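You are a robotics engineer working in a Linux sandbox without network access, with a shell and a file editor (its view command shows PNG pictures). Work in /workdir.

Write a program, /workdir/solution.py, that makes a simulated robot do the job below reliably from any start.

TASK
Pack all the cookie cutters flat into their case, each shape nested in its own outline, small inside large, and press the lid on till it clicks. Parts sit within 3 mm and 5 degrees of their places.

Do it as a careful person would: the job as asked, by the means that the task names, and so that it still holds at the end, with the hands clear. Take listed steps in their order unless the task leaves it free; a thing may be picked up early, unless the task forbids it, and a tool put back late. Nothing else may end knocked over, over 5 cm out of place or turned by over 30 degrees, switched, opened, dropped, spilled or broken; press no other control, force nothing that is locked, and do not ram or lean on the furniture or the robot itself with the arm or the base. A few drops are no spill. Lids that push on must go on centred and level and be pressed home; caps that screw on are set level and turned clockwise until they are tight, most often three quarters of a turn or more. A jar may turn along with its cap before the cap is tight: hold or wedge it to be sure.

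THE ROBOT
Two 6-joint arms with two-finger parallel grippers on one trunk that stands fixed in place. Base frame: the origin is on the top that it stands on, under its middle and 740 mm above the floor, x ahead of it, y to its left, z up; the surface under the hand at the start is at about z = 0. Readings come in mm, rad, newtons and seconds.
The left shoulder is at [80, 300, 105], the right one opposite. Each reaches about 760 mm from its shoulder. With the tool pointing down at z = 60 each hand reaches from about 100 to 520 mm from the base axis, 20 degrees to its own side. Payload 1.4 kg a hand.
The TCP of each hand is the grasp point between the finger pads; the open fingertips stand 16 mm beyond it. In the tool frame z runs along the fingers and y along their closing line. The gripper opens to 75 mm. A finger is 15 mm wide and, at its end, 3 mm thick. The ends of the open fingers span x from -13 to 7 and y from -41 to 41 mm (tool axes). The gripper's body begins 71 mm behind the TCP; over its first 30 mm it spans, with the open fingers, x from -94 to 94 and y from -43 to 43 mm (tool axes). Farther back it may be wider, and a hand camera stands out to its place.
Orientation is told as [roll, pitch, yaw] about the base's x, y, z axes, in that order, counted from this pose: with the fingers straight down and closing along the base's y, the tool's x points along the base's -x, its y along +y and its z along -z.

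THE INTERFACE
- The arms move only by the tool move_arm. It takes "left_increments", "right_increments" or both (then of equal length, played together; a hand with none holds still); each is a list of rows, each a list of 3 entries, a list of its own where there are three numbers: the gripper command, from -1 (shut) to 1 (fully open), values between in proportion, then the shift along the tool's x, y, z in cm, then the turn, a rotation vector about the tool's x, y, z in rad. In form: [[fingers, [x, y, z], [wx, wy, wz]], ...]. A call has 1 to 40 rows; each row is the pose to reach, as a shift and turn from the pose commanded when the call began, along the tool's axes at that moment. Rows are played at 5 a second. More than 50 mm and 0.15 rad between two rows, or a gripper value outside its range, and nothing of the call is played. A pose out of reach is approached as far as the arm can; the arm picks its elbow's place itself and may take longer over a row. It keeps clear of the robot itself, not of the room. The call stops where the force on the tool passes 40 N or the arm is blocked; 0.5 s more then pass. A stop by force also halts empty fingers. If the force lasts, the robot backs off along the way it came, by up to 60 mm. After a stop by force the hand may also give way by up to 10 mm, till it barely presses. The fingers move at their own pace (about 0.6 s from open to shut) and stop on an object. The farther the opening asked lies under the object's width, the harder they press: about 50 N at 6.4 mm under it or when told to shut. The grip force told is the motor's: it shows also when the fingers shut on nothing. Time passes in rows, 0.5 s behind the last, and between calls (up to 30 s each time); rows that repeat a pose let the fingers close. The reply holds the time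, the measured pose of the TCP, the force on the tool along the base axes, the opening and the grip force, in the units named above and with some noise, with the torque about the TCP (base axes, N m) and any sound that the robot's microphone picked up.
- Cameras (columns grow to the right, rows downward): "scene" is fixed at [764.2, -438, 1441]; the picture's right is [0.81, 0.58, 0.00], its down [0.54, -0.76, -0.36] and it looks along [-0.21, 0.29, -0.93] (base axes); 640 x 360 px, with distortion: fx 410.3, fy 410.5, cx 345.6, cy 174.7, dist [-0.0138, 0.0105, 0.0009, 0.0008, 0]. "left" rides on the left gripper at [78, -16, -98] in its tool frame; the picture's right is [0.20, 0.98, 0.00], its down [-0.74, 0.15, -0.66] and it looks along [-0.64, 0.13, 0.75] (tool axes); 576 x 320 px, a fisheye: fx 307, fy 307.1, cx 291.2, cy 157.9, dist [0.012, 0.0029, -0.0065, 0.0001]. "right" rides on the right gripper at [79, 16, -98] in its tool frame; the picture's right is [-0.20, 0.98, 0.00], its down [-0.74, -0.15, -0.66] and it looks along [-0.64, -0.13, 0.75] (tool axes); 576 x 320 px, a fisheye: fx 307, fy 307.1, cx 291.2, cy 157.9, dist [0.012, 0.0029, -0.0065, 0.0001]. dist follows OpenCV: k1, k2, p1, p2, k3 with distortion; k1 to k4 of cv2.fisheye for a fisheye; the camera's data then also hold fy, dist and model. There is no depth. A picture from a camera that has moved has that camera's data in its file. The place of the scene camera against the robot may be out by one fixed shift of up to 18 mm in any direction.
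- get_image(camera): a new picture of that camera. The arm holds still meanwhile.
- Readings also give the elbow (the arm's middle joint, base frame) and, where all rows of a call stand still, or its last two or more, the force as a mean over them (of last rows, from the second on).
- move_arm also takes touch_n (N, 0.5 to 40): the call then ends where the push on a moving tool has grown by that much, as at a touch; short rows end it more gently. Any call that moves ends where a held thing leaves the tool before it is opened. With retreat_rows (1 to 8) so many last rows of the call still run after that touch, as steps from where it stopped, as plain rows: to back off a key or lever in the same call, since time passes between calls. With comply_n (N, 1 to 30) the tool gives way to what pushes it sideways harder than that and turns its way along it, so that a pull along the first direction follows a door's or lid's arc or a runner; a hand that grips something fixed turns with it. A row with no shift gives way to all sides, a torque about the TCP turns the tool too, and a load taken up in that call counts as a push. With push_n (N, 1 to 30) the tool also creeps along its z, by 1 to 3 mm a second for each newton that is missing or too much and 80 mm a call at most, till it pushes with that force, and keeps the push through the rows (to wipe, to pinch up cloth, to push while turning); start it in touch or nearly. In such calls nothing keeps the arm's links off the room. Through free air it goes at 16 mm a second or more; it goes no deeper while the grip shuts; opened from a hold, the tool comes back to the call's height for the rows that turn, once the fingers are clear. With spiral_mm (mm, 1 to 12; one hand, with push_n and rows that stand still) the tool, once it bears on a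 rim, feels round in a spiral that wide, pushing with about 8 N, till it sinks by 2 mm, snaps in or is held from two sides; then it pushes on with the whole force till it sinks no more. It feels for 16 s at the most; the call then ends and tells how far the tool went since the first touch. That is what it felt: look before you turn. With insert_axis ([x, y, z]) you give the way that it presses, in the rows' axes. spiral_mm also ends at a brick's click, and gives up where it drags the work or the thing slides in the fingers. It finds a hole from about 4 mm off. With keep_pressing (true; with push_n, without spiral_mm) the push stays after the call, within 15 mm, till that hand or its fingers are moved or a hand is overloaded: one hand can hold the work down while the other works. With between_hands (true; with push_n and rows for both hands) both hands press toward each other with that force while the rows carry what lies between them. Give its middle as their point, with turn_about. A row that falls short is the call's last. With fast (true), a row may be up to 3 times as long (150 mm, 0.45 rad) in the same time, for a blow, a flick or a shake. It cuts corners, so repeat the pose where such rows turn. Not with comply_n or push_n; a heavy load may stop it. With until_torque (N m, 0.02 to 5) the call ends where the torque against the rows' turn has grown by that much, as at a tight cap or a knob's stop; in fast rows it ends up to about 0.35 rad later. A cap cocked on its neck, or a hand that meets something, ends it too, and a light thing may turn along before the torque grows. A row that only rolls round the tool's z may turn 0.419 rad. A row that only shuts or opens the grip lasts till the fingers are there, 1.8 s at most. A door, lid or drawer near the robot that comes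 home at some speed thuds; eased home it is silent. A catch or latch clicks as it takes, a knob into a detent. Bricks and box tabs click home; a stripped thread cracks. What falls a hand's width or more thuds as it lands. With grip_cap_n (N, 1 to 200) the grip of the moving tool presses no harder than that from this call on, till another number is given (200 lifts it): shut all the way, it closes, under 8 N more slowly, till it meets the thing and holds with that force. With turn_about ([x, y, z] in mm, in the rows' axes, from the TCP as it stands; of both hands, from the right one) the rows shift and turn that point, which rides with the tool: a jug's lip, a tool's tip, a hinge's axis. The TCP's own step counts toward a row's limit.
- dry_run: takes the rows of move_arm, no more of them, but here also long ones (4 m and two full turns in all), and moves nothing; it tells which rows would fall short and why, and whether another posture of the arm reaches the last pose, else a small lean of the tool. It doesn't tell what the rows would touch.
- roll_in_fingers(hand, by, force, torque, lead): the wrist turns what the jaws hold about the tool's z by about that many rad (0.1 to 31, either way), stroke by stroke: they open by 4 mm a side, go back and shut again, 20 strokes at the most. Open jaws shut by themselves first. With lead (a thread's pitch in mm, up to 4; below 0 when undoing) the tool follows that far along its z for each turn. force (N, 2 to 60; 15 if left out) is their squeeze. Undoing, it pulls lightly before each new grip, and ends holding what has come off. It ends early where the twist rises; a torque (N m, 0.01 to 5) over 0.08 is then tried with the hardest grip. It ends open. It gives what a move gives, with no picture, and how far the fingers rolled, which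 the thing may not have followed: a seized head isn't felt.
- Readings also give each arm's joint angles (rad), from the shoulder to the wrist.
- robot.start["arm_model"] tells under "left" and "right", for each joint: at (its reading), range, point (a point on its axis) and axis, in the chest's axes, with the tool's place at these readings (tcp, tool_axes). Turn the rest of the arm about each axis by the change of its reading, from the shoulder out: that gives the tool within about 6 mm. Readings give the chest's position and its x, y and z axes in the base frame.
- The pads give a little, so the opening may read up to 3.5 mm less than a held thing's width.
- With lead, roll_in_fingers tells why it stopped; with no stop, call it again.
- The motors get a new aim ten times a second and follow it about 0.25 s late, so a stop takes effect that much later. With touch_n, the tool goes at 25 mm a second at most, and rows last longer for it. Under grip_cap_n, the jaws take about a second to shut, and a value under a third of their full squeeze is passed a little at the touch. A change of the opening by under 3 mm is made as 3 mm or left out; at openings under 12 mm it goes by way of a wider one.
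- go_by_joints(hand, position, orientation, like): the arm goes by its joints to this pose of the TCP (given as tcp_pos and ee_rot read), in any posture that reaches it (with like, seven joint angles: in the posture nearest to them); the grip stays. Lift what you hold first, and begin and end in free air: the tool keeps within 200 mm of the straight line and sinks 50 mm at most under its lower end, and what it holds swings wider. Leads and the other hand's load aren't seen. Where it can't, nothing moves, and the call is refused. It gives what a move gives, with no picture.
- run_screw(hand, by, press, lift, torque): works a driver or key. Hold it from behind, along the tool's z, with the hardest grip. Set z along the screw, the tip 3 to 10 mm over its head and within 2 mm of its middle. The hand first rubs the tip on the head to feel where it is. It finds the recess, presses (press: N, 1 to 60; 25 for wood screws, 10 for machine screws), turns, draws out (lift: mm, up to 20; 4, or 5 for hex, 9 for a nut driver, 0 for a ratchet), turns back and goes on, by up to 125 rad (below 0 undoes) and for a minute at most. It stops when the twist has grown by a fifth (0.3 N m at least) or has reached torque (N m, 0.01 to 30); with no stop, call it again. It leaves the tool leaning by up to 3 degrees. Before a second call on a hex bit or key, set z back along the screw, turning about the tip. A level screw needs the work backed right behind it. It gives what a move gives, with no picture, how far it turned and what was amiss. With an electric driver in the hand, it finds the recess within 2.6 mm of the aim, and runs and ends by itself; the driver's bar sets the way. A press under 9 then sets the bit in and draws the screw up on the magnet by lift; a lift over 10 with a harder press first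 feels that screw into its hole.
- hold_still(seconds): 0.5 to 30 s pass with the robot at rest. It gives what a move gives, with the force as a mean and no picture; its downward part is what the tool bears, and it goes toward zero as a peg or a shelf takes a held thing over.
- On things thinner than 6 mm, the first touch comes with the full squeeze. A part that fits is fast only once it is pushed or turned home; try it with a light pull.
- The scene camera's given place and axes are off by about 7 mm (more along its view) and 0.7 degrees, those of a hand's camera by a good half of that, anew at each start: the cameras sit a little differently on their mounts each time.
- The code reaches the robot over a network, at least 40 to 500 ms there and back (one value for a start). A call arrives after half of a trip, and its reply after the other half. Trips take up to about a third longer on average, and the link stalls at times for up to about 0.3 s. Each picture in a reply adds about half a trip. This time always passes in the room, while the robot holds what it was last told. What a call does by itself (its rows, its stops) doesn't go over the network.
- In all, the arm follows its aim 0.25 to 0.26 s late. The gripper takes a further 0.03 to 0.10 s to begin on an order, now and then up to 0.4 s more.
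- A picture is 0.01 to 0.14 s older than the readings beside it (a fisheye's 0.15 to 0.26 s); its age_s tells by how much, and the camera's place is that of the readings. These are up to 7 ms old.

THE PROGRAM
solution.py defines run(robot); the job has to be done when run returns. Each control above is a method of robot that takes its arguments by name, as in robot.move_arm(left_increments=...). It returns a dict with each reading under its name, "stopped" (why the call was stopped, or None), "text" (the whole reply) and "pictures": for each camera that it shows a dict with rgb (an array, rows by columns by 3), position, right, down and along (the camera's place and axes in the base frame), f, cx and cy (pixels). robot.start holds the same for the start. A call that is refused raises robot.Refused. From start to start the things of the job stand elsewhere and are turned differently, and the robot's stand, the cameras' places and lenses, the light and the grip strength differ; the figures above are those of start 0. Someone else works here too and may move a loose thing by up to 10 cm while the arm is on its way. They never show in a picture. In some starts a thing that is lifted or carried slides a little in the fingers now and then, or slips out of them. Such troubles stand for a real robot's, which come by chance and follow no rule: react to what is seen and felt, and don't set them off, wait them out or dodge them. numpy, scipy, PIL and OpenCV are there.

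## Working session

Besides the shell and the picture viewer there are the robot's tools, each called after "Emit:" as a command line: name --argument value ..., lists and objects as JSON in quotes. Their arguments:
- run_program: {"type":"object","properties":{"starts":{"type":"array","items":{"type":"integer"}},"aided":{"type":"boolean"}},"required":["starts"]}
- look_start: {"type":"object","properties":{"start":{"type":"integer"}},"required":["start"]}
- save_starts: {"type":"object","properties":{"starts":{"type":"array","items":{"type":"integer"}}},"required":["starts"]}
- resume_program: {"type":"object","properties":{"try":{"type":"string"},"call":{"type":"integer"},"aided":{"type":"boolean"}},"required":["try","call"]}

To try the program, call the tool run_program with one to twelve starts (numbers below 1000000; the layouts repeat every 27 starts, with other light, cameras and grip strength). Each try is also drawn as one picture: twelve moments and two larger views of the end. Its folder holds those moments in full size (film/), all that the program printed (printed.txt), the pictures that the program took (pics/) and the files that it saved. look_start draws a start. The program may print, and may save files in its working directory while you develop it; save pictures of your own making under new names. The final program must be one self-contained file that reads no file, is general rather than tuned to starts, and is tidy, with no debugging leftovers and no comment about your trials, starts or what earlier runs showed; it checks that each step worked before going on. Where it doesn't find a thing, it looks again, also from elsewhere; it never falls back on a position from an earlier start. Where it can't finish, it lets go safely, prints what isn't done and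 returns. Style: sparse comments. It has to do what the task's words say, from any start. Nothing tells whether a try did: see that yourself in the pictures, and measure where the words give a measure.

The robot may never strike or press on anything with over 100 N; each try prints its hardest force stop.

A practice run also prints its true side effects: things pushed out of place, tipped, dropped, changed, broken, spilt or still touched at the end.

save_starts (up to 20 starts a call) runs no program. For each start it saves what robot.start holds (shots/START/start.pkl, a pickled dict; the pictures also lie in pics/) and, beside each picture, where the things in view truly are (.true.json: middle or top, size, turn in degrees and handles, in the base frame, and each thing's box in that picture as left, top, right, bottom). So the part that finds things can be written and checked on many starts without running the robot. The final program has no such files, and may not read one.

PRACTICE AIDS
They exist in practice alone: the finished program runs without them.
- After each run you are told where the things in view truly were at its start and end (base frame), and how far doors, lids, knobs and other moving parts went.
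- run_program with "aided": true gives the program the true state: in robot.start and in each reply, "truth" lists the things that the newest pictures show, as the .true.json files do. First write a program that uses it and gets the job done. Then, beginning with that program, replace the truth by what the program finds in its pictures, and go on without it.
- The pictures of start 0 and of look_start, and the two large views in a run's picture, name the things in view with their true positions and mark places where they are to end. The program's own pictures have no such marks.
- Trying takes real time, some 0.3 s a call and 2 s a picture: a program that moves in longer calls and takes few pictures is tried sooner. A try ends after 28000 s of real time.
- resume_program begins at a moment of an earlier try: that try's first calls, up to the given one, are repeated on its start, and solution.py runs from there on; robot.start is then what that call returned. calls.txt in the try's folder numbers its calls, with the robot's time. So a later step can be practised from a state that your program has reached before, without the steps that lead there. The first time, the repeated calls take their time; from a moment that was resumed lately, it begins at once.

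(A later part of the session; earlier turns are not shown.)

```bash
cd /workdir; wc -l src/*.py; cat src/80_lid.py; ls runs | tail -20
```

```text
   124 src/10_head.py
     3 src/15_log.py
   139 src/20_parts.py
   225 src/30_view.py
    67 src/40_kin.py
   331 src/50_arm.py
   106 src/60_table.py
   515 src/62_plan.py
   543 src/70_hand.py
   308 src/75_pack.py
   158 src/80_lid.py
    12 src/90_run.py
  2531 total
class Closer(Packer):
    """Fetches the lid and presses it on."""

    def __init__(self, robot):
        super().__init__(robot)
        self.clicked = False

    def see_lid(self, lid, view=None, wide=False):
        view, back = view or self.look(), inv(self.arm.camera())
        start, others = back @ lid.place, [(case_body(), back @ self.table.case)] if lid.place[2, 3] < 8 else []
        fit = view.fit(lid.body, start, (15, 15, 4, .03, .03, .1), ROUGH, others)
        for height, lean in ((0, .08), (17, .2), (CASE_RIM, .2)):
            if fit.good(.7, 50) and not (wide and height == 0):
                break
            starts = [view.slide(lid.body, back @ levelled(lid.place, height) @ flat(0, 0, turn), 60)
                      for turn in np.arange(-5, 6) * .14]
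            fit = max([view.fit(lid.body, T, (25, 25, 15, lean, lean, .1), ROUGH, others * (height == 0)) for T in starts] + [fit],
                      key=lambda f: f.count)
        log('lid', fit.share, fit.count, twist(inv(start) @ fit.place) * [1, 1, 1, 1e3, 1e3, 1e3])  #D
        if not fit.good(.55, 50):
            self.table.trust['lid'] = .35
            raise Trouble('the lid is not where it was')
        place = self.arm.camera() @ fit.place
        if tilt_of(place) < .08 and (place[2, 3] < 10 or gap(place, self.table.case)[0] > 200):
            self.arm.learn('thing', fit, wide)
            place = self.arm.camera() @ fit.place
            place = levelled(place, np.clip(place[2, 3], -3, 3))
        self.table.add(lid, place)

    def find_lid(self):
        table = self.table
        for attempt in range(4):
            if table.lid is not None:
                lid = Lid(table.lid)
                try:
                    self.see_lid(lid, self.go_and_look(apply(lid.place, LID_TOP * UP), attempt, heights=(110, 150, 200)), True)
                    return lid
                except Trouble as trouble:
                    print(f'Looking again: {trouble}.')
            self.stand_back(attempt)
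        raise Trouble('the lid was not found')

    def draw_in(self, lid):
        """Pinches the rim of a far lid's knob and slides the lid nearer. False if this arm cannot."""
        arm, plan, home = self.arm, self.plan, self.main.chain.base[:2]
        grip = self.reach(lid, lambda: (g for g in plan.knob_pinches(lid.place)[:8] if plan.lane(lid.place, g, home)),
                          self.see_lid)
        if grip is None:
            return False
        lane = plan.lane(lid.place, grip, home)
        if lane:
            self.shut(lid, grip, 12.)
            arm.follow([arm.angles(T) for T in lane], step=16, free=False)
            self.table.lid = levelled(arm.tool() @ grip.shut)
            log('dragged', self.table.lid[:2, 3], arm.width, arm.tool()[2, 3] - lane[-1][2, 3])  #D
        self.back_off(grip)
        self.climb()
        return True

    def fetch_lid(self):
        """Ends with the lid in a grip that suits the case."""
        for regrips in range(8):
            if self.held is not None:
                suits = tilt_of(self.grasp @ DOWN) < .38 and self.plan.lid_seats(inv(self.grasp)).min() < np.inf
                if self.attempts < 3 and (suits or regrips > 4):
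                    return
                self.set_aside(lambda place: any(grip.cost < 50 for grip in self.plan.knob_grips(place)))
            if self.arm is not self.main:
                self.change_arms()
            lid = self.find_lid()
            if self.pick(lid, lambda: self.plan.knob_grips(lid.place), self.see_lid) or self.draw_in(lid):
                continue
            if self.nearer_to_idle(lid):
                self.change_arms()
                lid = self.find_lid()
                if self.draw_in(lid):
                    continue
            raise Trouble('the lid is out of reach')
        raise Trouble('the lid could not be brought near')

    def sight_case(self, seat):
        """The held lid hides the case, so this looks at it from either side."""
        arm, plan = self.arm, self.plan
        arm.loosen()
        over, seen = raised(seat, 16) @ inv(self.grasp), 0
        for side in (1, -1):
            shifts = [np.r_[distance * unit_at(side * angle), 0] for distance in (190, 160, 220) for angle in (1.4, 1.1, 1.7, .7)]
            poses = [pose(levelled(over @ DOWN)[:3, :3] @ (shift * [-1, 1, 1])) @ over for shift in shifts]
            if self.go_to_first([T for T in poses if plan.rate(T, arm.width) < 4]):
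                view = self.look()
                self.see_held(view)
                seen += self.see_case(view, wide=True) is not None
        if not seen:
            raise Trouble('the case is not where it was')

    def seat_lid(self, attempt):
        """Hooks a lowered corner of the lid over the case, draws it against the walls and levels the lid."""
        arm, plan, table = self.arm, self.plan, self.table
        turns = [flat(0, 0, k * PI / 2, CASE_RIM) for k in range(4)]
        margins = np.array([arm.margin(table.case @ T @ inv(self.grasp)) for T in turns])
        turn = turns[np.argmin(np.minimum(plan.lid_seats(inv(self.grasp)), 99 - margins))]
        self.sight_case(table.case @ turn)
        seat = table.case @ turn
        ways = [np.r_[unit_at(PI / 4 + corner * PI / 2), 0] for corner in attempt + np.arange(4)]
        way = max(ways, key=lambda way: min(plan.clearance(arm.angles(seat @ pose(12 * way) @ inv(self.grasp))), 15))

        def lid_at(out, height, lean):
            return seat @ pose(out * way + height * UP, lean * np.cross(UP, way))

        if not self.go_to_first([lid_at(9, 20, .06) @ inv(self.grasp)]):
            raise Trouble('there is no clear way to the case')
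        self.see_held(self.look())
        self.move([arm.angles(lid_at(9, 6, .06) @ inv(self.grasp))], step=8)
        arm.heard, tolerance = '', np.array([1.2, 1.2, 1, .012, .012, .006])
        for goal in (lid_at(9, 1.5, .06), lid_at(2, 1.5, .06)):
            arm.trim(self.grasp, goal, tolerance)
            log('seat', arm.miss(self.grasp, goal) * [1, 1, 1, 1e3, 1e3, 1e3])  #D
        for goal in (lid_at(-4, 1, .06), lid_at(-4, -3, .03), lid_at(-2, -8, 0)):
            self.move([arm.angles(goal @ inv(self.grasp))], step=4, free=False)
            log('seat', arm.miss(self.grasp, seat) * [1, 1, 1, 1e3, 1e3, 1e3])  #D
        return seat

    def press_lid(self, seat):
        """Settles the lid with a wiggle, then presses harder and harder till it clicks."""
        arm = self.arm

        def press(q, force, step):
            order = arm.pressed(q, force)
            arm.play(arm.spaced([arm.aim, order], step, False) + [order])
            log('press', force, arm.miss(self.grasp, seat) * [1, 1, 1, 1e3, 1e3, 1e3], arm.reply[arm.side + '_force'], arm.heard)  #D
            self.clicked = 'snap' in arm.heard or 'click' in arm.heard

        rest = arm.angles(raised(seat, -8) @ inv(self.grasp))
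        for turn in (0, .03, -.03, 0):
            press(rest + [0, 0, 0, 0, 0, turn], 5, 6)
        seated, rest = arm.miss(self.grasp, seat)[2] < -6.5, arm.q
        for force in (14, 20, 26, 32, 38, 46, 56):
            if seated and not self.clicked and arm.width > 20:
                press(rest, force, 9)
        arm.play(arm.spaced([arm.aim, arm.q], 14, False))
        if not self.clicked:
            raise Trouble('the lid did not click' if seated else 'the lid did not settle on the case')

    def close(self):
        if not self.clicked:
            self.fetch_lid()
            self.attempts += 1
            self.press_lid(self.seat_lid(len(self.plan.shunned)))
        if self.held is not None:
            self.let_go(50)
        self.climb()
        lid = Lid(raised(self.table.case, CASE_RIM - 11))
        self.see_lid(lid, self.go_and_look(apply(lid.place, LID_TOP * UP), len(self.plan.shunned), heights=(150, 200)))
        log('END', twist(inv(self.table.case) @ lid.place))  #D
        if gap(lid.place, self.table.case)[0] > 45 or tilt_of(lid.place) > .06:
            raise Trouble('the lid does not lie level on the case')


057_start287
057_start288
057_start289
057_start290
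057_start291
057_start330
057_start357
058_start10
058_start2
058_start23
058_start234
058_start26
058_start357
059_start2
060_start221
060_start23
060_start234
060_start289
060_start46
060_start52
```

```bash
cd /workdir; cat src/62_plan.py
```

```text
# ---------------------------------------------------------------- what stands where

POLE = np.array([[15 - .28 * z, 0, z, 42 if z < 50 else 31] for z in range(0, 900, 20)])
PAD = pose((-2, 0, 12))
GRIP_HEIGHT = 14.


def hand_pose(x, y, z, yaw, tilt, roll=0.):
    """The tool with the middle of its pads at x, y, z, its fingers leaning toward the yaw."""
    return flat(x, y, yaw, z) @ pose(turn=(0, -tilt, 0)) @ flat(0, 0, roll) @ DOWN @ inv(PAD)


@functools.lru_cache(None)
def spans(shape, level):
    """Where the pads can go on a cutter's outside, closing along y, and the width there."""
    P = dense(outline_of(shape, level), 40)
    middle, first, count = {'star': (0, 0, 10), 'heart': (-2.64, PI / 4, 4),
                            'round': (0, 0, 24), 'square': (0, 0, 4)}[shape]
    found = []
    for yaw in first + np.arange(count) * 2 * PI / count:
        T = flat(0, middle, yaw)
        x, y = ((P - T[:2, 3]) @ T[:2, :2]).T
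        y = y[np.abs(x) < 7.5]
        found.append((T @ flat(0, (y.max() + y.min()) / 2), y.max() - y.min()))
    return found


@functools.lru_cache(None)
def bites(shape, level):
    """Where the pads can go on one wall, closing along x from its outside in, and its thickness under them."""
    P, found = outline_of(shape, level), []
    edges, inward = np.roll(P, -1, 0) - P, grown(P, -1) - P
    long = norm(edges) > 22
    for at, way in zip(np.r_[P, (P + edges / 2)[long]], np.r_[inward, edges[long, ::-1] * [-1, 1]]):
        T = flat(*at, np.arctan2(way[1], way[0]))
        x, y = ((np.r_[dense(P, 40), dense(grown(P, -WALL), 40)] - at) @ T[:2, :2]).T
        x = x[(np.abs(y) < 6.6) & (x < 15)]
        if np.ptp(x) < 6.5:
            found.append((T @ flat(x.min(), 0), np.ptp(x)))
    return found


@functools.lru_cache(None)
def hand_points(side, width):
    """Points on the hand in the tool's frame, each with the room that it wants."""
    rows = []
    for z in (16, 11, 6, 0, -7, -15, -26, -38, -50, -64):
        back, front, thick = (np.interp(-z, -FINGER[:, 0], FINGER[:, k]) for k in (1, 2, 3))
        rows += [(x, way * (width / 2 + y), z, 2.5 + max(-z, 0) / 16)
                 for x in np.linspace(back, front, 3 + (z < -20) * 2) for y in (0, thick + .8) for way in (-1, 1)]
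    rows += [(x, y, z, 6) for x in np.linspace(-94, 15, 7) for y in np.linspace(-43, 43, 5) for z in (-71, -101)
             if abs(y) > 40 or x in (-94, 15)]
    aside = 17.5 if side == 'right' else -17.5
    return np.array(rows + [(86, aside, -107, 23), (55, aside / 2, -115, 18), (-44, 0, -130, 45), (-44, 0, -166, 45)])


class Grip:
    """A way to take a thing: its pose in the tool's frame before and after the fingers shut.

    The tool comes down at an offset, back, from the first of these. For a far cutter,
    foot is the place on its wall that the lower fingertip then creeps up to.
    """

    def __init__(self, cost, before, width, opening, after=None, back=np.eye(4), foot=None):
        self.cost, self.width, self.opening, self.back, self.foot = cost, width, min(opening, 75.), back, foot
        self.open, self.shut = before, before if after is None else after


def best_first(grips):
    return sorted((grip for grip in grips if grip.cost < np.inf), key=lambda grip: grip.cost)[:30]


class Cutter:
    """A cutter; its shape is known once a hand's camera has seen it."""

    def __init__(self, level, place, shape=None):
        self.level, self.place, self.shape, self.faulty = level, place, shape, False

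    @property
    def body(self):
        return cutter_body(self.shape, self.level)

    @property
    def outline(self):
        return outline_of(self.shape, self.level)

    @property
    def radius(self):
        return norm(self.outline).max() if self.shape else 39 - 4.5 * self.level

    @property
    def on_side(self):
        return tilt_of(self.place) > 1

    def swap_ends(self):
        self.place = self.place @ pose(HEIGHT * UP, (0, PI, 0))

    def __str__(self):
        return f'{SIZES[self.level]} {self.shape or COLOURS[self.level]} cutter'


class Lid:
    shape, radius = 'lid', LID_HALF * 2 ** .5
    outline = dense(square(LID_HALF), 8)

    def __init__(self, place):
        self.place, self.body = place, lid_body()

    def __str__(self):
        return 'lid'


class Table:
    """The things on the table. Packed cutters are told in the case's frame, from the innermost on."""

    def __init__(self, arms):
        self.case = self.lid = self.top = self.overhang = None
        self.loose, self.nests = [], {shape: [] for shape in POCKETS}
        self.shifts, self.trust, self.empty_spots = [], {'case': .35, 'lid': .35}, []
        self.in_reach = np.min([norm(GRID - arm.chain.base[:2]) for arm in arms], 0) < np.where(GRID[..., 0] > -90, 850, 0)
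        self.bare, self.open_air = np.zeros((2, *GRID.shape[:2]), bool)
        for arm in arms:
            self.open_air[cell(apply(arm.tool(), hand_points(arm.side, 75)[:, :3])[:, :2])] = True
            self.open_air[cell(arm.chain.base[:2] + square(45))] = True

    def shift(self):
        """How far the scene camera stands off its told place, as the working arm sees it."""
        return np.median(self.shifts, axis=0) if self.shifts else np.zeros(2)

    def shift_by(self, step):
        self.shifts = [self.shift() + step]
        self.lid = None if self.lid is None else flat(*step) @ self.lid
        for cutter in self.loose + self.empty_spots:
            cutter.place, cutter.shape = flat(*step) @ cutter.place, None

    def refine_shift(self, miss):
        before = self.shift()
        self.shifts.append(before + miss)
        self.lid = None if self.lid is None else flat(*self.shift() - before) @ self.lid

    def covers(self, xy, margin=0.):
        covered = np.zeros(xy.shape[:-1], bool)
        for place, half in ((self.lid, LID_HALF), (self.case, CASE_HALF)):
            if place is not None:
                covered |= in_square(xy, place, half + margin)
        return covered

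    def update(self, view, balls):
        """Takes in a scene picture; what the robot's balls hide in it stays as it was."""
        top = self.top = TopView(view, flat(*self.shift()) @ view.told, balls)
        outside = cv2.distanceTransform(np.uint8(~convex(top.top | self.open_air)), cv2.DIST_L2, 3) * CELL
        self.overhang = outside * np.where(top.shown, 1, .6)
        for name, (place, share) in (('lid', top.lid), ('case', top.case)):
            known = getattr(self, name)
            if share > self.trust[name]:
                self.trust[name] = min(share, .68)
                if known is None:
                    setattr(self, name, place)
                elif norm((place - known)[:2, 3]) > 35:
                    log('scene moves', name, share, place[:2, 3], known[:2, 3])  #D
                    setattr(self, name, flat(*place[:2, 3], yaw_of(known) + wrap(yaw_of(place) - yaw_of(known), PI / 2)))
        if self.shifts:
            self.bare = np.where(top.hidden, self.bare, top.bare)
            self.list_cutters(top.cutters(self.covers(GRID, 12) | ~self.in_reach))

    def list_cutters(self, spots):
        empty, kept = morph(self.top.bare, cv2.MORPH_ERODE, 30) & ~self.top.hidden, []
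        for cutter in self.loose:
            at = cutter.place[:2, 3]
            same = [spot for spot in spots if spot[0] == cutter.level and norm(spot[1] - at) < 36]
            if same and not cutter.shape:
                cutter.place = flat(*same[0][1])
            spots = [spot for spot in spots if all(spot is not other for other in same)]
            if same or not empty[cell(at)]:
                kept.append(cutter)
        kept += [Cutter(level, flat(*xy)) for level, xy in spots
                 if not any(c.level == level and norm(c.place[:2, 3] - xy) < 25 for c in self.empty_spots)]
        self.loose = [cutter for cutter in kept if self.missing(cutter.level)]

    def add(self, thing, place):
        thing.place = place
        if thing.shape == 'lid':
            self.lid = place
        else:
            self.loose.append(thing)

    def remove(self, thing):
        if thing.shape == 'lid':
            self.lid = None
        else:
            self.loose = [cutter for cutter in self.loose if cutter is not thing]

    def missing(self, level):
        """The shapes of that size that are still to be packed."""
        return [shape for shape, nest in self.nests.items()
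                if (level < 3 or shape == 'round') and all(cutter.level != level for cutter in nest)]

    def due(self, cutter):
        """Whether all the smaller ones of its shape are well packed."""
        return not (any(cutter.shape in self.missing(level) for level in range(cutter.level + 1, 4))
                    or any(inner.faulty for inner in self.nests[cutter.shape]))

    def unpack(self, shape):
        """Counts the outermost cutter of a nest as loose again."""
        cutter = self.nests[shape].pop()
        cutter.faulty = False
        self.add(cutter, self.case @ cutter.place)
        return cutter

    def seat(self, shape, turns=0):
        return flat(*POCKETS[shape], turns * 2 * PI / SYMMETRY[shape], CASE_FLOOR)

    def under(self, cutter, place):
        """The cutter and what it surrounds at that place."""
        inside = [c for c in self.loose if c.level > cutter.level and norm((c.place - place)[:2, 3]) < 8]
        in_pocket = norm((place - self.case @ self.seat(cutter.shape))[:2, 3]) < 8
        return [cutter] + inside + [cutter.shape] * int(in_pocket)

    def room(self, X, skip=()):
        """How far points stay from the table and from the things on it."""
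        z = X[:, 2]
        discs = [(*c.place[:2, 3], c.radius, c.place[2, 3] + HEIGHT) for c in self.loose if c not in skip]
        discs += [(*(self.case @ nest[-1].place)[:2, 3], nest[-1].radius, CASE_FLOOR + HEIGHT)
                  for shape, nest in self.nests.items() if nest and shape not in skip]
        room = z + 1000 * ('table' in skip)
        if 'case' not in skip:
            out = np.abs(apply(inv(self.case), X)[:, :2]).max(1) - CASE_HALF
            room = np.min([room, np.maximum(np.abs(out + 1.5) - 1.5, z - CASE_RIM), np.maximum(out, z - CASE_RIDGE + 2)], 0)
        if self.lid is not None and 'lid' not in skip:
            out = np.abs(apply(inv(self.lid), X)[:, :2]).max(1) - LID_HALF
            room = np.minimum(room, np.maximum(out, z - self.lid[2, 3] - LID_TOP))
            if 'knob' not in skip:
                discs.append((*self.lid[:2, 3], KNOB_RADIUS, self.lid[2, 3] + KNOB_TOP))
        if discs:
            x, y, radius, top = np.array(discs).T
            room = np.minimum(room, np.maximum(np.hypot(X[:, :1] - x, X[:, 1:2] - y) - radius, X[:, 2:] - top).min(1))
        return room


class Planner:
    """Rates poses of the working arm and finds ways between them."""

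    TRAVEL_HEIGHT = 52.

    def __init__(self, arm, idle, table):
        self.arm, self.idle, self.table = arm, idle, table
        self.shunned = []
        self.carry()

    def carry(self, grasp=np.eye(4), outline=np.zeros((0, 2))):
        self.load = np.c_[apply(grasp, np.c_[outline, outline[:, 0] * 0]), outline[:, 0] * 0 + 5]

    def polar(self, xy):
        d = xy - self.arm.chain.base[:2]
        return np.arctan2(d[1], d[0]), norm(d)

    def points(self, T, width):
        P = np.vstack([hand_points(self.arm.side, round(width)), self.load])
        return apply(T, P[:, :3]), P[:, 3]

    def foot_room(self, X):
        """How far points stay from the working arm's foot."""
        off = X - self.arm.chain.base * [1, 1, 0]
        column = np.maximum(norm(off[:, :2]) - 45, X[:, 2] - 150)
        return np.minimum(column, np.maximum((np.abs(off[:, :2]) - [36, 100]).max(1), X[:, 2] - 20))

    def tall_room(self, X):
        """How far points stay from the pole and the other arm."""
        tall = np.vstack([POLE, self.idle.balls(self.idle.q)])
        tall = tall[norm(tall[:, :3] - X[0]) < 480]
        return (norm(X[:, None] - tall[:, :3]) - tall[:, 3]).min(1, initial=200)

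    def clear_of_robot(self, q, X, want):
        """How far the arm, with these points of its hand, stays from the rest of the robot."""
        P = np.vstack([np.c_[X, want][want > 4], self.arm.balls(q).reshape(7, 7, 4)[:, 2:4].reshape(-1, 4)])
        return min((self.tall_room(P[:, :3]) - P[:, 3]).min(), (self.foot_room(X) - want).min())

    def clearance(self, q):
        return self.clear_of_robot(q, *self.points(self.arm.tool(q), 75))

    def rate(self, T, width, skip=(), least=.04):
        """The cost of a pose of the tool: infinite where it is out of reach or the hand would touch something."""
        margin = self.arm.margin(T)
        if margin < least:
            return np.inf
        q, (X, want) = self.arm.angles(T), self.points(T, width)
        hand = slice(len(X) - len(self.load))
        room, clear = (self.table.room(X[hand], skip) - want[hand]).min(), self.clear_of_robot(q, X, want)
        if min(room, clear) < 0:
            return np.inf
        stretch = ramp(FOREARM_BEND - q[2], -.7, -.2)
        failures = sum(norm(T[:3, 3] - S[:3, 3]) < 25 and gap(T, S)[1] < .35 for S in self.shunned)
        return (2 * ramp(-margin, -.25, 0) ** 2 + 3 * stretch ** 2 + 2 / (1 + room) + 4 * ramp(-clear, -32, 0) ** 2
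                + self.overhang(X) / 20 + 2 * failures)

    def rate_fine(self, T, width, skip):
        """The cost of a pose for fine work, which a stretched elbow spoils."""
        return self.rate(T, width, skip) + np.interp(self.arm.angles(T)[2], (.6, .9, 1.4), (9, 3, 0))

    def rate_in_view(self, T, width, skip):
        """The cost of a pose at which the camera has to see what stands between the fingers."""
        cost, sight_line = self.rate(T, width, skip), apply(T, np.linspace(self.arm.seat[:3, 3], PAD[:3, 3], 24)[:17])
        return cost + 6 * (cost < np.inf and self.table.room(sight_line, skip).min() < 2)

    def overhang(self, X):
        """How far points stand out beyond the table's edge, where there may be a wall."""
        return self.table.overhang[cell(X[:, :2])].max()

    def lifted(self, q, rise):
        """Straight up. A stretched elbow stays as it is, and the hand leans a little instead."""
        chain, goal = self.arm.chain, raised(self.arm.tool(q), rise)
        if q[2] > FOREARM_BEND + .9:
            up = self.arm.angles(goal)
            if chain.margin(up) > .03:
                return up
        up = q.copy()
        for _ in range(2):
            miss = (inv(self.arm.tool(up)) @ goal)[:3, 3]
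            up[[1, 3]] += np.linalg.lstsq(chain.jacobian(up)[:3, [1, 3]], miss, rcond=None)[0]
            up[3] = min(up[3], chain.high[3] - .02)
        return up

    def lowest(self, q):
        X, want = self.points(self.arm.tool(q), self.arm.width)
        return (X[:, 2] - np.maximum(want - 6, 0)).min()

    def climb(self, q):
        rise = self.TRAVEL_HEIGHT - self.lowest(q)
        return [q] + [self.lifted(q, h) for h in np.linspace(0, rise, int(rise / 12) + 2)[1:]] if rise > 2 else [q]

    def escapes(self, q):
        """Ways up to the travel height: straight, or else after a step away from the robot's own parts."""
        yield self.climb(q)[1:]
        for distance in (8, 16, 30):
            steps = [self.arm.angles(flat(*xy) @ self.arm.tool(q)) for xy in circle(distance, 8)]
            steps.sort(key=self.clearance, reverse=True)
            yield from (self.climb(step) for step in steps[:5] if self.arm.chain.margin(step) > 0)

    def across(self, stops):
        """Joint angles that pass through the stops and stay level between them."""
        for a, b in zip(stops, stops[1:]):
            low = self.lowest(a), self.lowest(b)
            for s in np.linspace(0, 1, int(np.abs(b - a).max() / .1) + 2)[1:]:
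                q = a + s * (b - a)
                yield self.lifted(q, low[0] + s * (low[1] - low[0]) - self.lowest(q)) if s < 1 else q

    def routes(self, start, goal):
        """Clear ways up, across and down; those that keep over the table come first."""
        up, down, spare = self.climb(start), self.climb(goal)[::-1], []
        allowed = 10 + max(self.overhang(self.points(self.arm.tool(q), 75)[0]) for q in (start, goal))
        least = min(0, self.clearance(up[-1]) - 3, self.clearance(down[0]) - 3)
        for between in itertools.chain([[]], self.detours(up[-1], down[0])):
            path, overhang = [], 0
            for q in self.across([up[-1]] + between + [down[0]]):
                X, want = self.points(self.arm.tool(q), 75)
                path.append(q)
                overhang = max(overhang, self.overhang(X))
                if self.arm.chain.margin(q) < 0 or self.clear_of_robot(q, X, want) < least:
                    break
            else:
                if overhang < allowed:
                    yield up[1:] + path + down[1:]
                else:
                    spare.append((overhang, up[1:] + path + down[1:]))
        yield from (path for _, path in sorted(spare, key=lambda way: way[0]))

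    def detours(self, a, b):
        """Stops for ways that keep nearer to the arm's foot or farther from it. A lid goes edge first, and tilted."""
        base, rolls, tilts = self.arm.chain.base[:2], (0, 1.5, -1.5), (0,)
        if len(self.load) == len(Lid.outline):
            x, y = (self.load[1] - self.load[0])[:2]
            rolls, tilts = wrap(np.arctan2(y, x), PI / 2) + np.array([0, 1, -1]) * PI / 2, (0, .3, .55)
        for tilt, z, radius, roll in itertools.product(tilts, (85, 130, 180, 250), (240, 160, 145, 130, 330), rolls):
            stops = [self.arm.angles(hand_pose(*base + radius * unit_at(q[0]), z, q[0], tilt, roll)) for q in (a, b)]
            if self.arm.chain.margin(stops[0]) > 0 and self.lowest(stops[0]) > self.TRAVEL_HEIGHT - 8:
                yield stops

    def viewpoints(self, target, rolls=(0, .8, -.8, 1.6, -1.6), heights=(70, 105, 150, 200)):
        """Poses from which the camera has a point in open view, the better ones first."""
        swing, found = self.polar(target[:2])[0], []
        for roll, tilt, z, gaze in itertools.product(rolls, (0, .25, .5, .75, .95, -.3), heights, (.47, .62)):
            T = hand_pose(0, 0, z, swing, tilt, roll)
            eye, ray = apply(T, self.arm.seat[:3, 3]), T[:3, :3] @ [-np.sin(gaze), 0, np.cos(gaze)]
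            distance = (target[2] - eye[2]) / ray[2]
            T[:2, 3] += (target - eye - distance * ray)[:2]
            if 0 < distance < 350:
                found.append(((distance / 150) ** 2 + 2 * max(np.arccos(-ray[2]) - .5, 0) + .4 * abs(roll) + .7 * abs(tilt), T))
        found = [(cost + self.rate(T, 75), T) for cost, T in found]
        return [T for cost, T in sorted(found, key=lambda f: f[0]) if cost < np.inf]

    def picks(self, cutter, place):
        """Grips across a cutter, the best first. Those that do not suit its pocket cost over 50."""
        tilts = np.array([-.6, -.45, -.3, -.15, 0, .15, .3, .42, .54, .64, .72, .79])
        if tilt_of(place) > 1:
            tilts = -np.array([.8, 1, 1.2, 1.4, 1.6])

        def costs(rate, at):
            skip = self.table.under(cutter, at)
            return np.array([[rate(at @ T @ hand_pose(0, 0, GRIP_HEIGHT, 0, tilt), min(width + 14, 75), skip)
                              for tilt in tilts] for T, width in spans(cutter.shape, cutter.level)])

        pick = costs(self.rate_in_view, place) + 2 * np.abs(tilts)
        put = costs(self.rate_fine, self.table.case @ self.table.seat(cutter.shape))
        put += np.where(np.abs(tilts - .04) < .52, 3 * np.abs(tilts + .1) + (tilts > .5), np.inf)
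        kinds = len(put) // SYMMETRY[cutter.shape]
        cost = pick + np.minimum([put[k % kinds::kinds].min(0) for k in range(len(put))], 50)
        found = []
        for k, j in np.argwhere(np.isfinite(cost)):
            T, width = spans(cutter.shape, cutter.level)[k]
            found.append(Grip(cost[k, j], inv(T @ hand_pose(0, 0, GRIP_HEIGHT, 0, tilts[j])), width, width + 16))
        return best_first(found)

    def pinches(self, cutter):
        """Grips on one wall: from above, or for a far cutter with one finger over the other, which tips it up."""
        place, found = raised(cutter.place, max(-cutter.place[2, 3], 0)), []
        swing, lean, skip = self.polar(place[:2, 3])[0], tilt_of(place), self.table.under(cutter, place)
        for (wall, thick), side in itertools.product(bites(cutter.shape, cutter.level), (-1, 1)):
            for more_upright, tilt in itertools.product(np.arange(0, min(lean, .9) + .15, .3), (0, .3, .5, .7, -.3)):
                turn, opening = more_upright * unit(np.cross(UP, (place @ wall)[2, :3])), 14 + 14 * more_upright
                T, shut = (wall @ pose((thick / 2, 0, GRIP_HEIGHT + 2), w) @ hand_pose(0, 0, 0, side * PI / 2, tilt)
                           for w in (turn, turn * [1, 0, 0]))
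                cost = self.rate(place @ T, opening, skip) + thick / 2 - (place @ T)[2, 3] / 10 + 2 * (more_upright + abs(tilt))
                found.append(Grip(cost, inv(T), thick, opening, inv(shut)))
            if abs(wrap(yaw_of(place @ wall) - swing)) > .9 or lean > .3:
                continue
            for tilt, roll in itertools.product(np.arange(.78, 1.26, .04), (0, .25)):
                sin, cos, height = np.sin(tilt), np.cos(tilt), 2.5 + 6 * roll
                depth = (HEIGHT - height) * cos - thick * sin
                opening = (HEIGHT - height) * sin + (thick + 8) * cos + 2.5
                T = pose(turn=(0, -tilt, 0)) @ DOWN @ flat(0, 0, side * (PI / 2 - roll))
                tips = apply(T, [(-1, way * opening / 2, 16) for way in (-1, 1)])
                foot, T = wall @ pose(height * UP), pose(-tips[tips[:, 2].argmin()]) @ T
                q = self.arm.angles(place @ foot @ T)
                cost = self.rate(raised(place @ foot @ T, 5), opening, skip) + 80 / np.clip(depth, 1, 10)
                cost += 2 * tilt + 6 * roll + abs(q[5] - self.arm.q[5]) / 2 + 200 * max(.62 - q[2], 0)
                shut = wall @ pose((thick / 2, 0, HEIGHT + 16 - depth)) @ DOWN @ flat(0, 0, side * PI / 2)
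                back = inv(T) @ pose((-8, 0, 6), (0, .04, 0)) @ T
                found.append(Grip(cost, inv(foot @ T), thick, opening, inv(shut), back, foot))
        return best_first(found)

    def straddles(self, cutter):
        """Grips on both rims of a cutter that lies on its side."""
        top, found = np.arctan2(cutter.place[2, 1], cutter.place[2, 0]), []
        radius = norm(dense(cutter.outline, 8)).min() - 7
        for turn, side, lean, room in itertools.product(np.arange(-4, 5) * .25, (-1, 1), (0, .3, -.3), (30, 18)):
            T, shut = (flat(0, 0, top + turn, HEIGHT / 2) @ pose((radius, 0, 0), (0, angle - PI / 2, 0))
                       @ flat(0, 0, side * PI / 2) @ inv(PAD) for angle in (lean, 0))
            cost = self.rate(cutter.place @ T, HEIGHT + room, [cutter]) + 2 * abs(turn) + 8 * abs(lean) + 40 / room
            found.append(Grip(cost, inv(T), HEIGHT, HEIGHT + room, inv(shut)))
        return best_first(found)

    def shoves(self, cutter):
        """Pushes toward a freer spot, told like grips: the cutter's old place as the tool has it before and after."""
        at, found = apply(cutter.place, HEIGHT / 2 * UP)[:2], []
        for heading in np.arange(16) * PI / 8:
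            way = unit_at(heading)
            lane = np.c_[at + np.outer(np.linspace(0, 60, 5), way), np.zeros(5)]
            room = np.min([self.table.room(lane, [cutter, 'table']), self.foot_room(lane), self.tall_room(lane)], 0) - cutter.radius
            if room[1:].min() < min(room[0], 5) or room[-1] < 15 or self.overhang(lane + 60 * np.r_[way, 0]) > 0:
                continue
            for yaw, tilt, flip in itertools.product(np.arange(8) * PI / 4, (.1, .4, .7), (0, PI)):
                T = hand_pose(*at - (cutter.radius + 12) * way, 12, yaw, tilt, heading - yaw + flip)
                end = flat(*72 * way) @ T
                cost = self.rate(T, 20) + 2 * tilt + 200 / room[-1] + self.polar(lane[-1, :2])[1] / 200
                if cost < np.inf:
                    cost += self.rate(end, 20, [cutter])
                    found.append(Grip(cost, inv(T) @ cutter.place, 0, 20, inv(end) @ cutter.place))
        return best_first(found)

    def lid_seats(self, tool):
        """The costs of putting the lid on in each of its four turns, with the tool at that pose on the lid."""
        seats = [self.table.case @ flat(0, 0, k * PI / 2, CASE_RIM) @ tool for k in range(4)]
        return np.array([max(self.rate(raised(T, rise), 32) for rise in (-10, 22)) for T in seats])

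    def knob_grips(self, place):
        """Grips across the knob, the best first. Those that do not suit the case cost over 50."""
        swing, found = self.polar(place[:2, 3])[0] - yaw_of(place), []
        for roll, tilt in itertools.product(np.arange(-5, 6) * .3, (0, .15, .3, .42, .52, .62, .72, .8)):
            T = hand_pose(0, 0, KNOB_FOOT + 3, swing + roll, tilt) @ pose((0, 0, 8 - 4 * tilt))
            cost = self.rate(place @ T, 60, ['knob'], .07) + 4 * tilt + .3 * abs(roll)
            if cost < np.inf:
                cost += min(self.lid_seats(T).min() / 2, 50) if tilt < .36 else 50
            found.append(Grip(cost, inv(T), 2 * KNOB_RADIUS, 60))
        return best_first(found)

    def knob_pinches(self, place):
        """Grips on the rim of a far knob, with one finger over it and the other under it, up against the stem."""
        (swing, reach), found = self.polar(place[:2, 3]), []
        # A far lid gets the benefit of the doubt until it is seen from close by.
        hoped = pose(np.r_[-7 * ramp(reach, 700, 760) * unit_at(swing), max(-place[2, 3], 0)]) @ place
        for tilt, side, turn, short in itertools.product((1.28, 1.32), (-1, 1), (0, .12, .24), (3, 7, 11)):
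            T = (flat(0, 0, swing - yaw_of(place) - side * turn) @ pose((-short, 0, KNOB_FOOT + 4), (0, -tilt, 0))
                 @ DOWN @ flat(0, 0, side * PI / 2, -16))
            cost = self.rate(hoped @ T, 26, ['lid'], .025) + tilt + turn + short / 2
            found.append(Grip(cost, inv(T), 15, 26, back=pose(-32 * UP)))
        return best_first(found)

    def lane(self, place, grip, home):
        """Poses of the tool that slide the pinched lid toward home, or None."""
        base, (swing, reach), found = self.arm.chain.base[:2], self.polar(place[:2, 3]), []
        outline = np.c_[Lid.outline, np.zeros(len(Lid.outline))]
        least = min(self.table.room(apply(place, outline), ['lid', 'table']).min() - 2, 14)
        allowed = self.overhang(apply(place, outline)) + 5
        for turn, radius in itertools.product(np.arange(-15, 16) * .06, np.arange(reach - 30, 450, -25)):
            places = [flat(*base + (reach + s * s * (radius - reach)) * unit_at(swing + s * turn), yaw_of(place) + s * turn)
                      for s in np.linspace(0, 1, 15)[1:]]
            swept, left = np.vstack([apply(T, outline) for T in places]), norm(places[-1][:2, 3] - home)
            room = self.table.room(swept, ['lid', 'table']).min()
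            if room > least and self.overhang(swept) < allowed and left < norm(place[:2, 3] - home) - 20:
                found.append((60 / max(room, 5) + abs(turn) + max(left, 490) / 25 + 3 * (left > 630), places))
        for _, places in sorted(found, key=lambda f: f[0]):
            poses = [T @ inv(grip.shut) for T in places]
            if all(self.rate(T, grip.width, ['lid'], 0) < np.inf for T in poses):
                return poses
        return None
```

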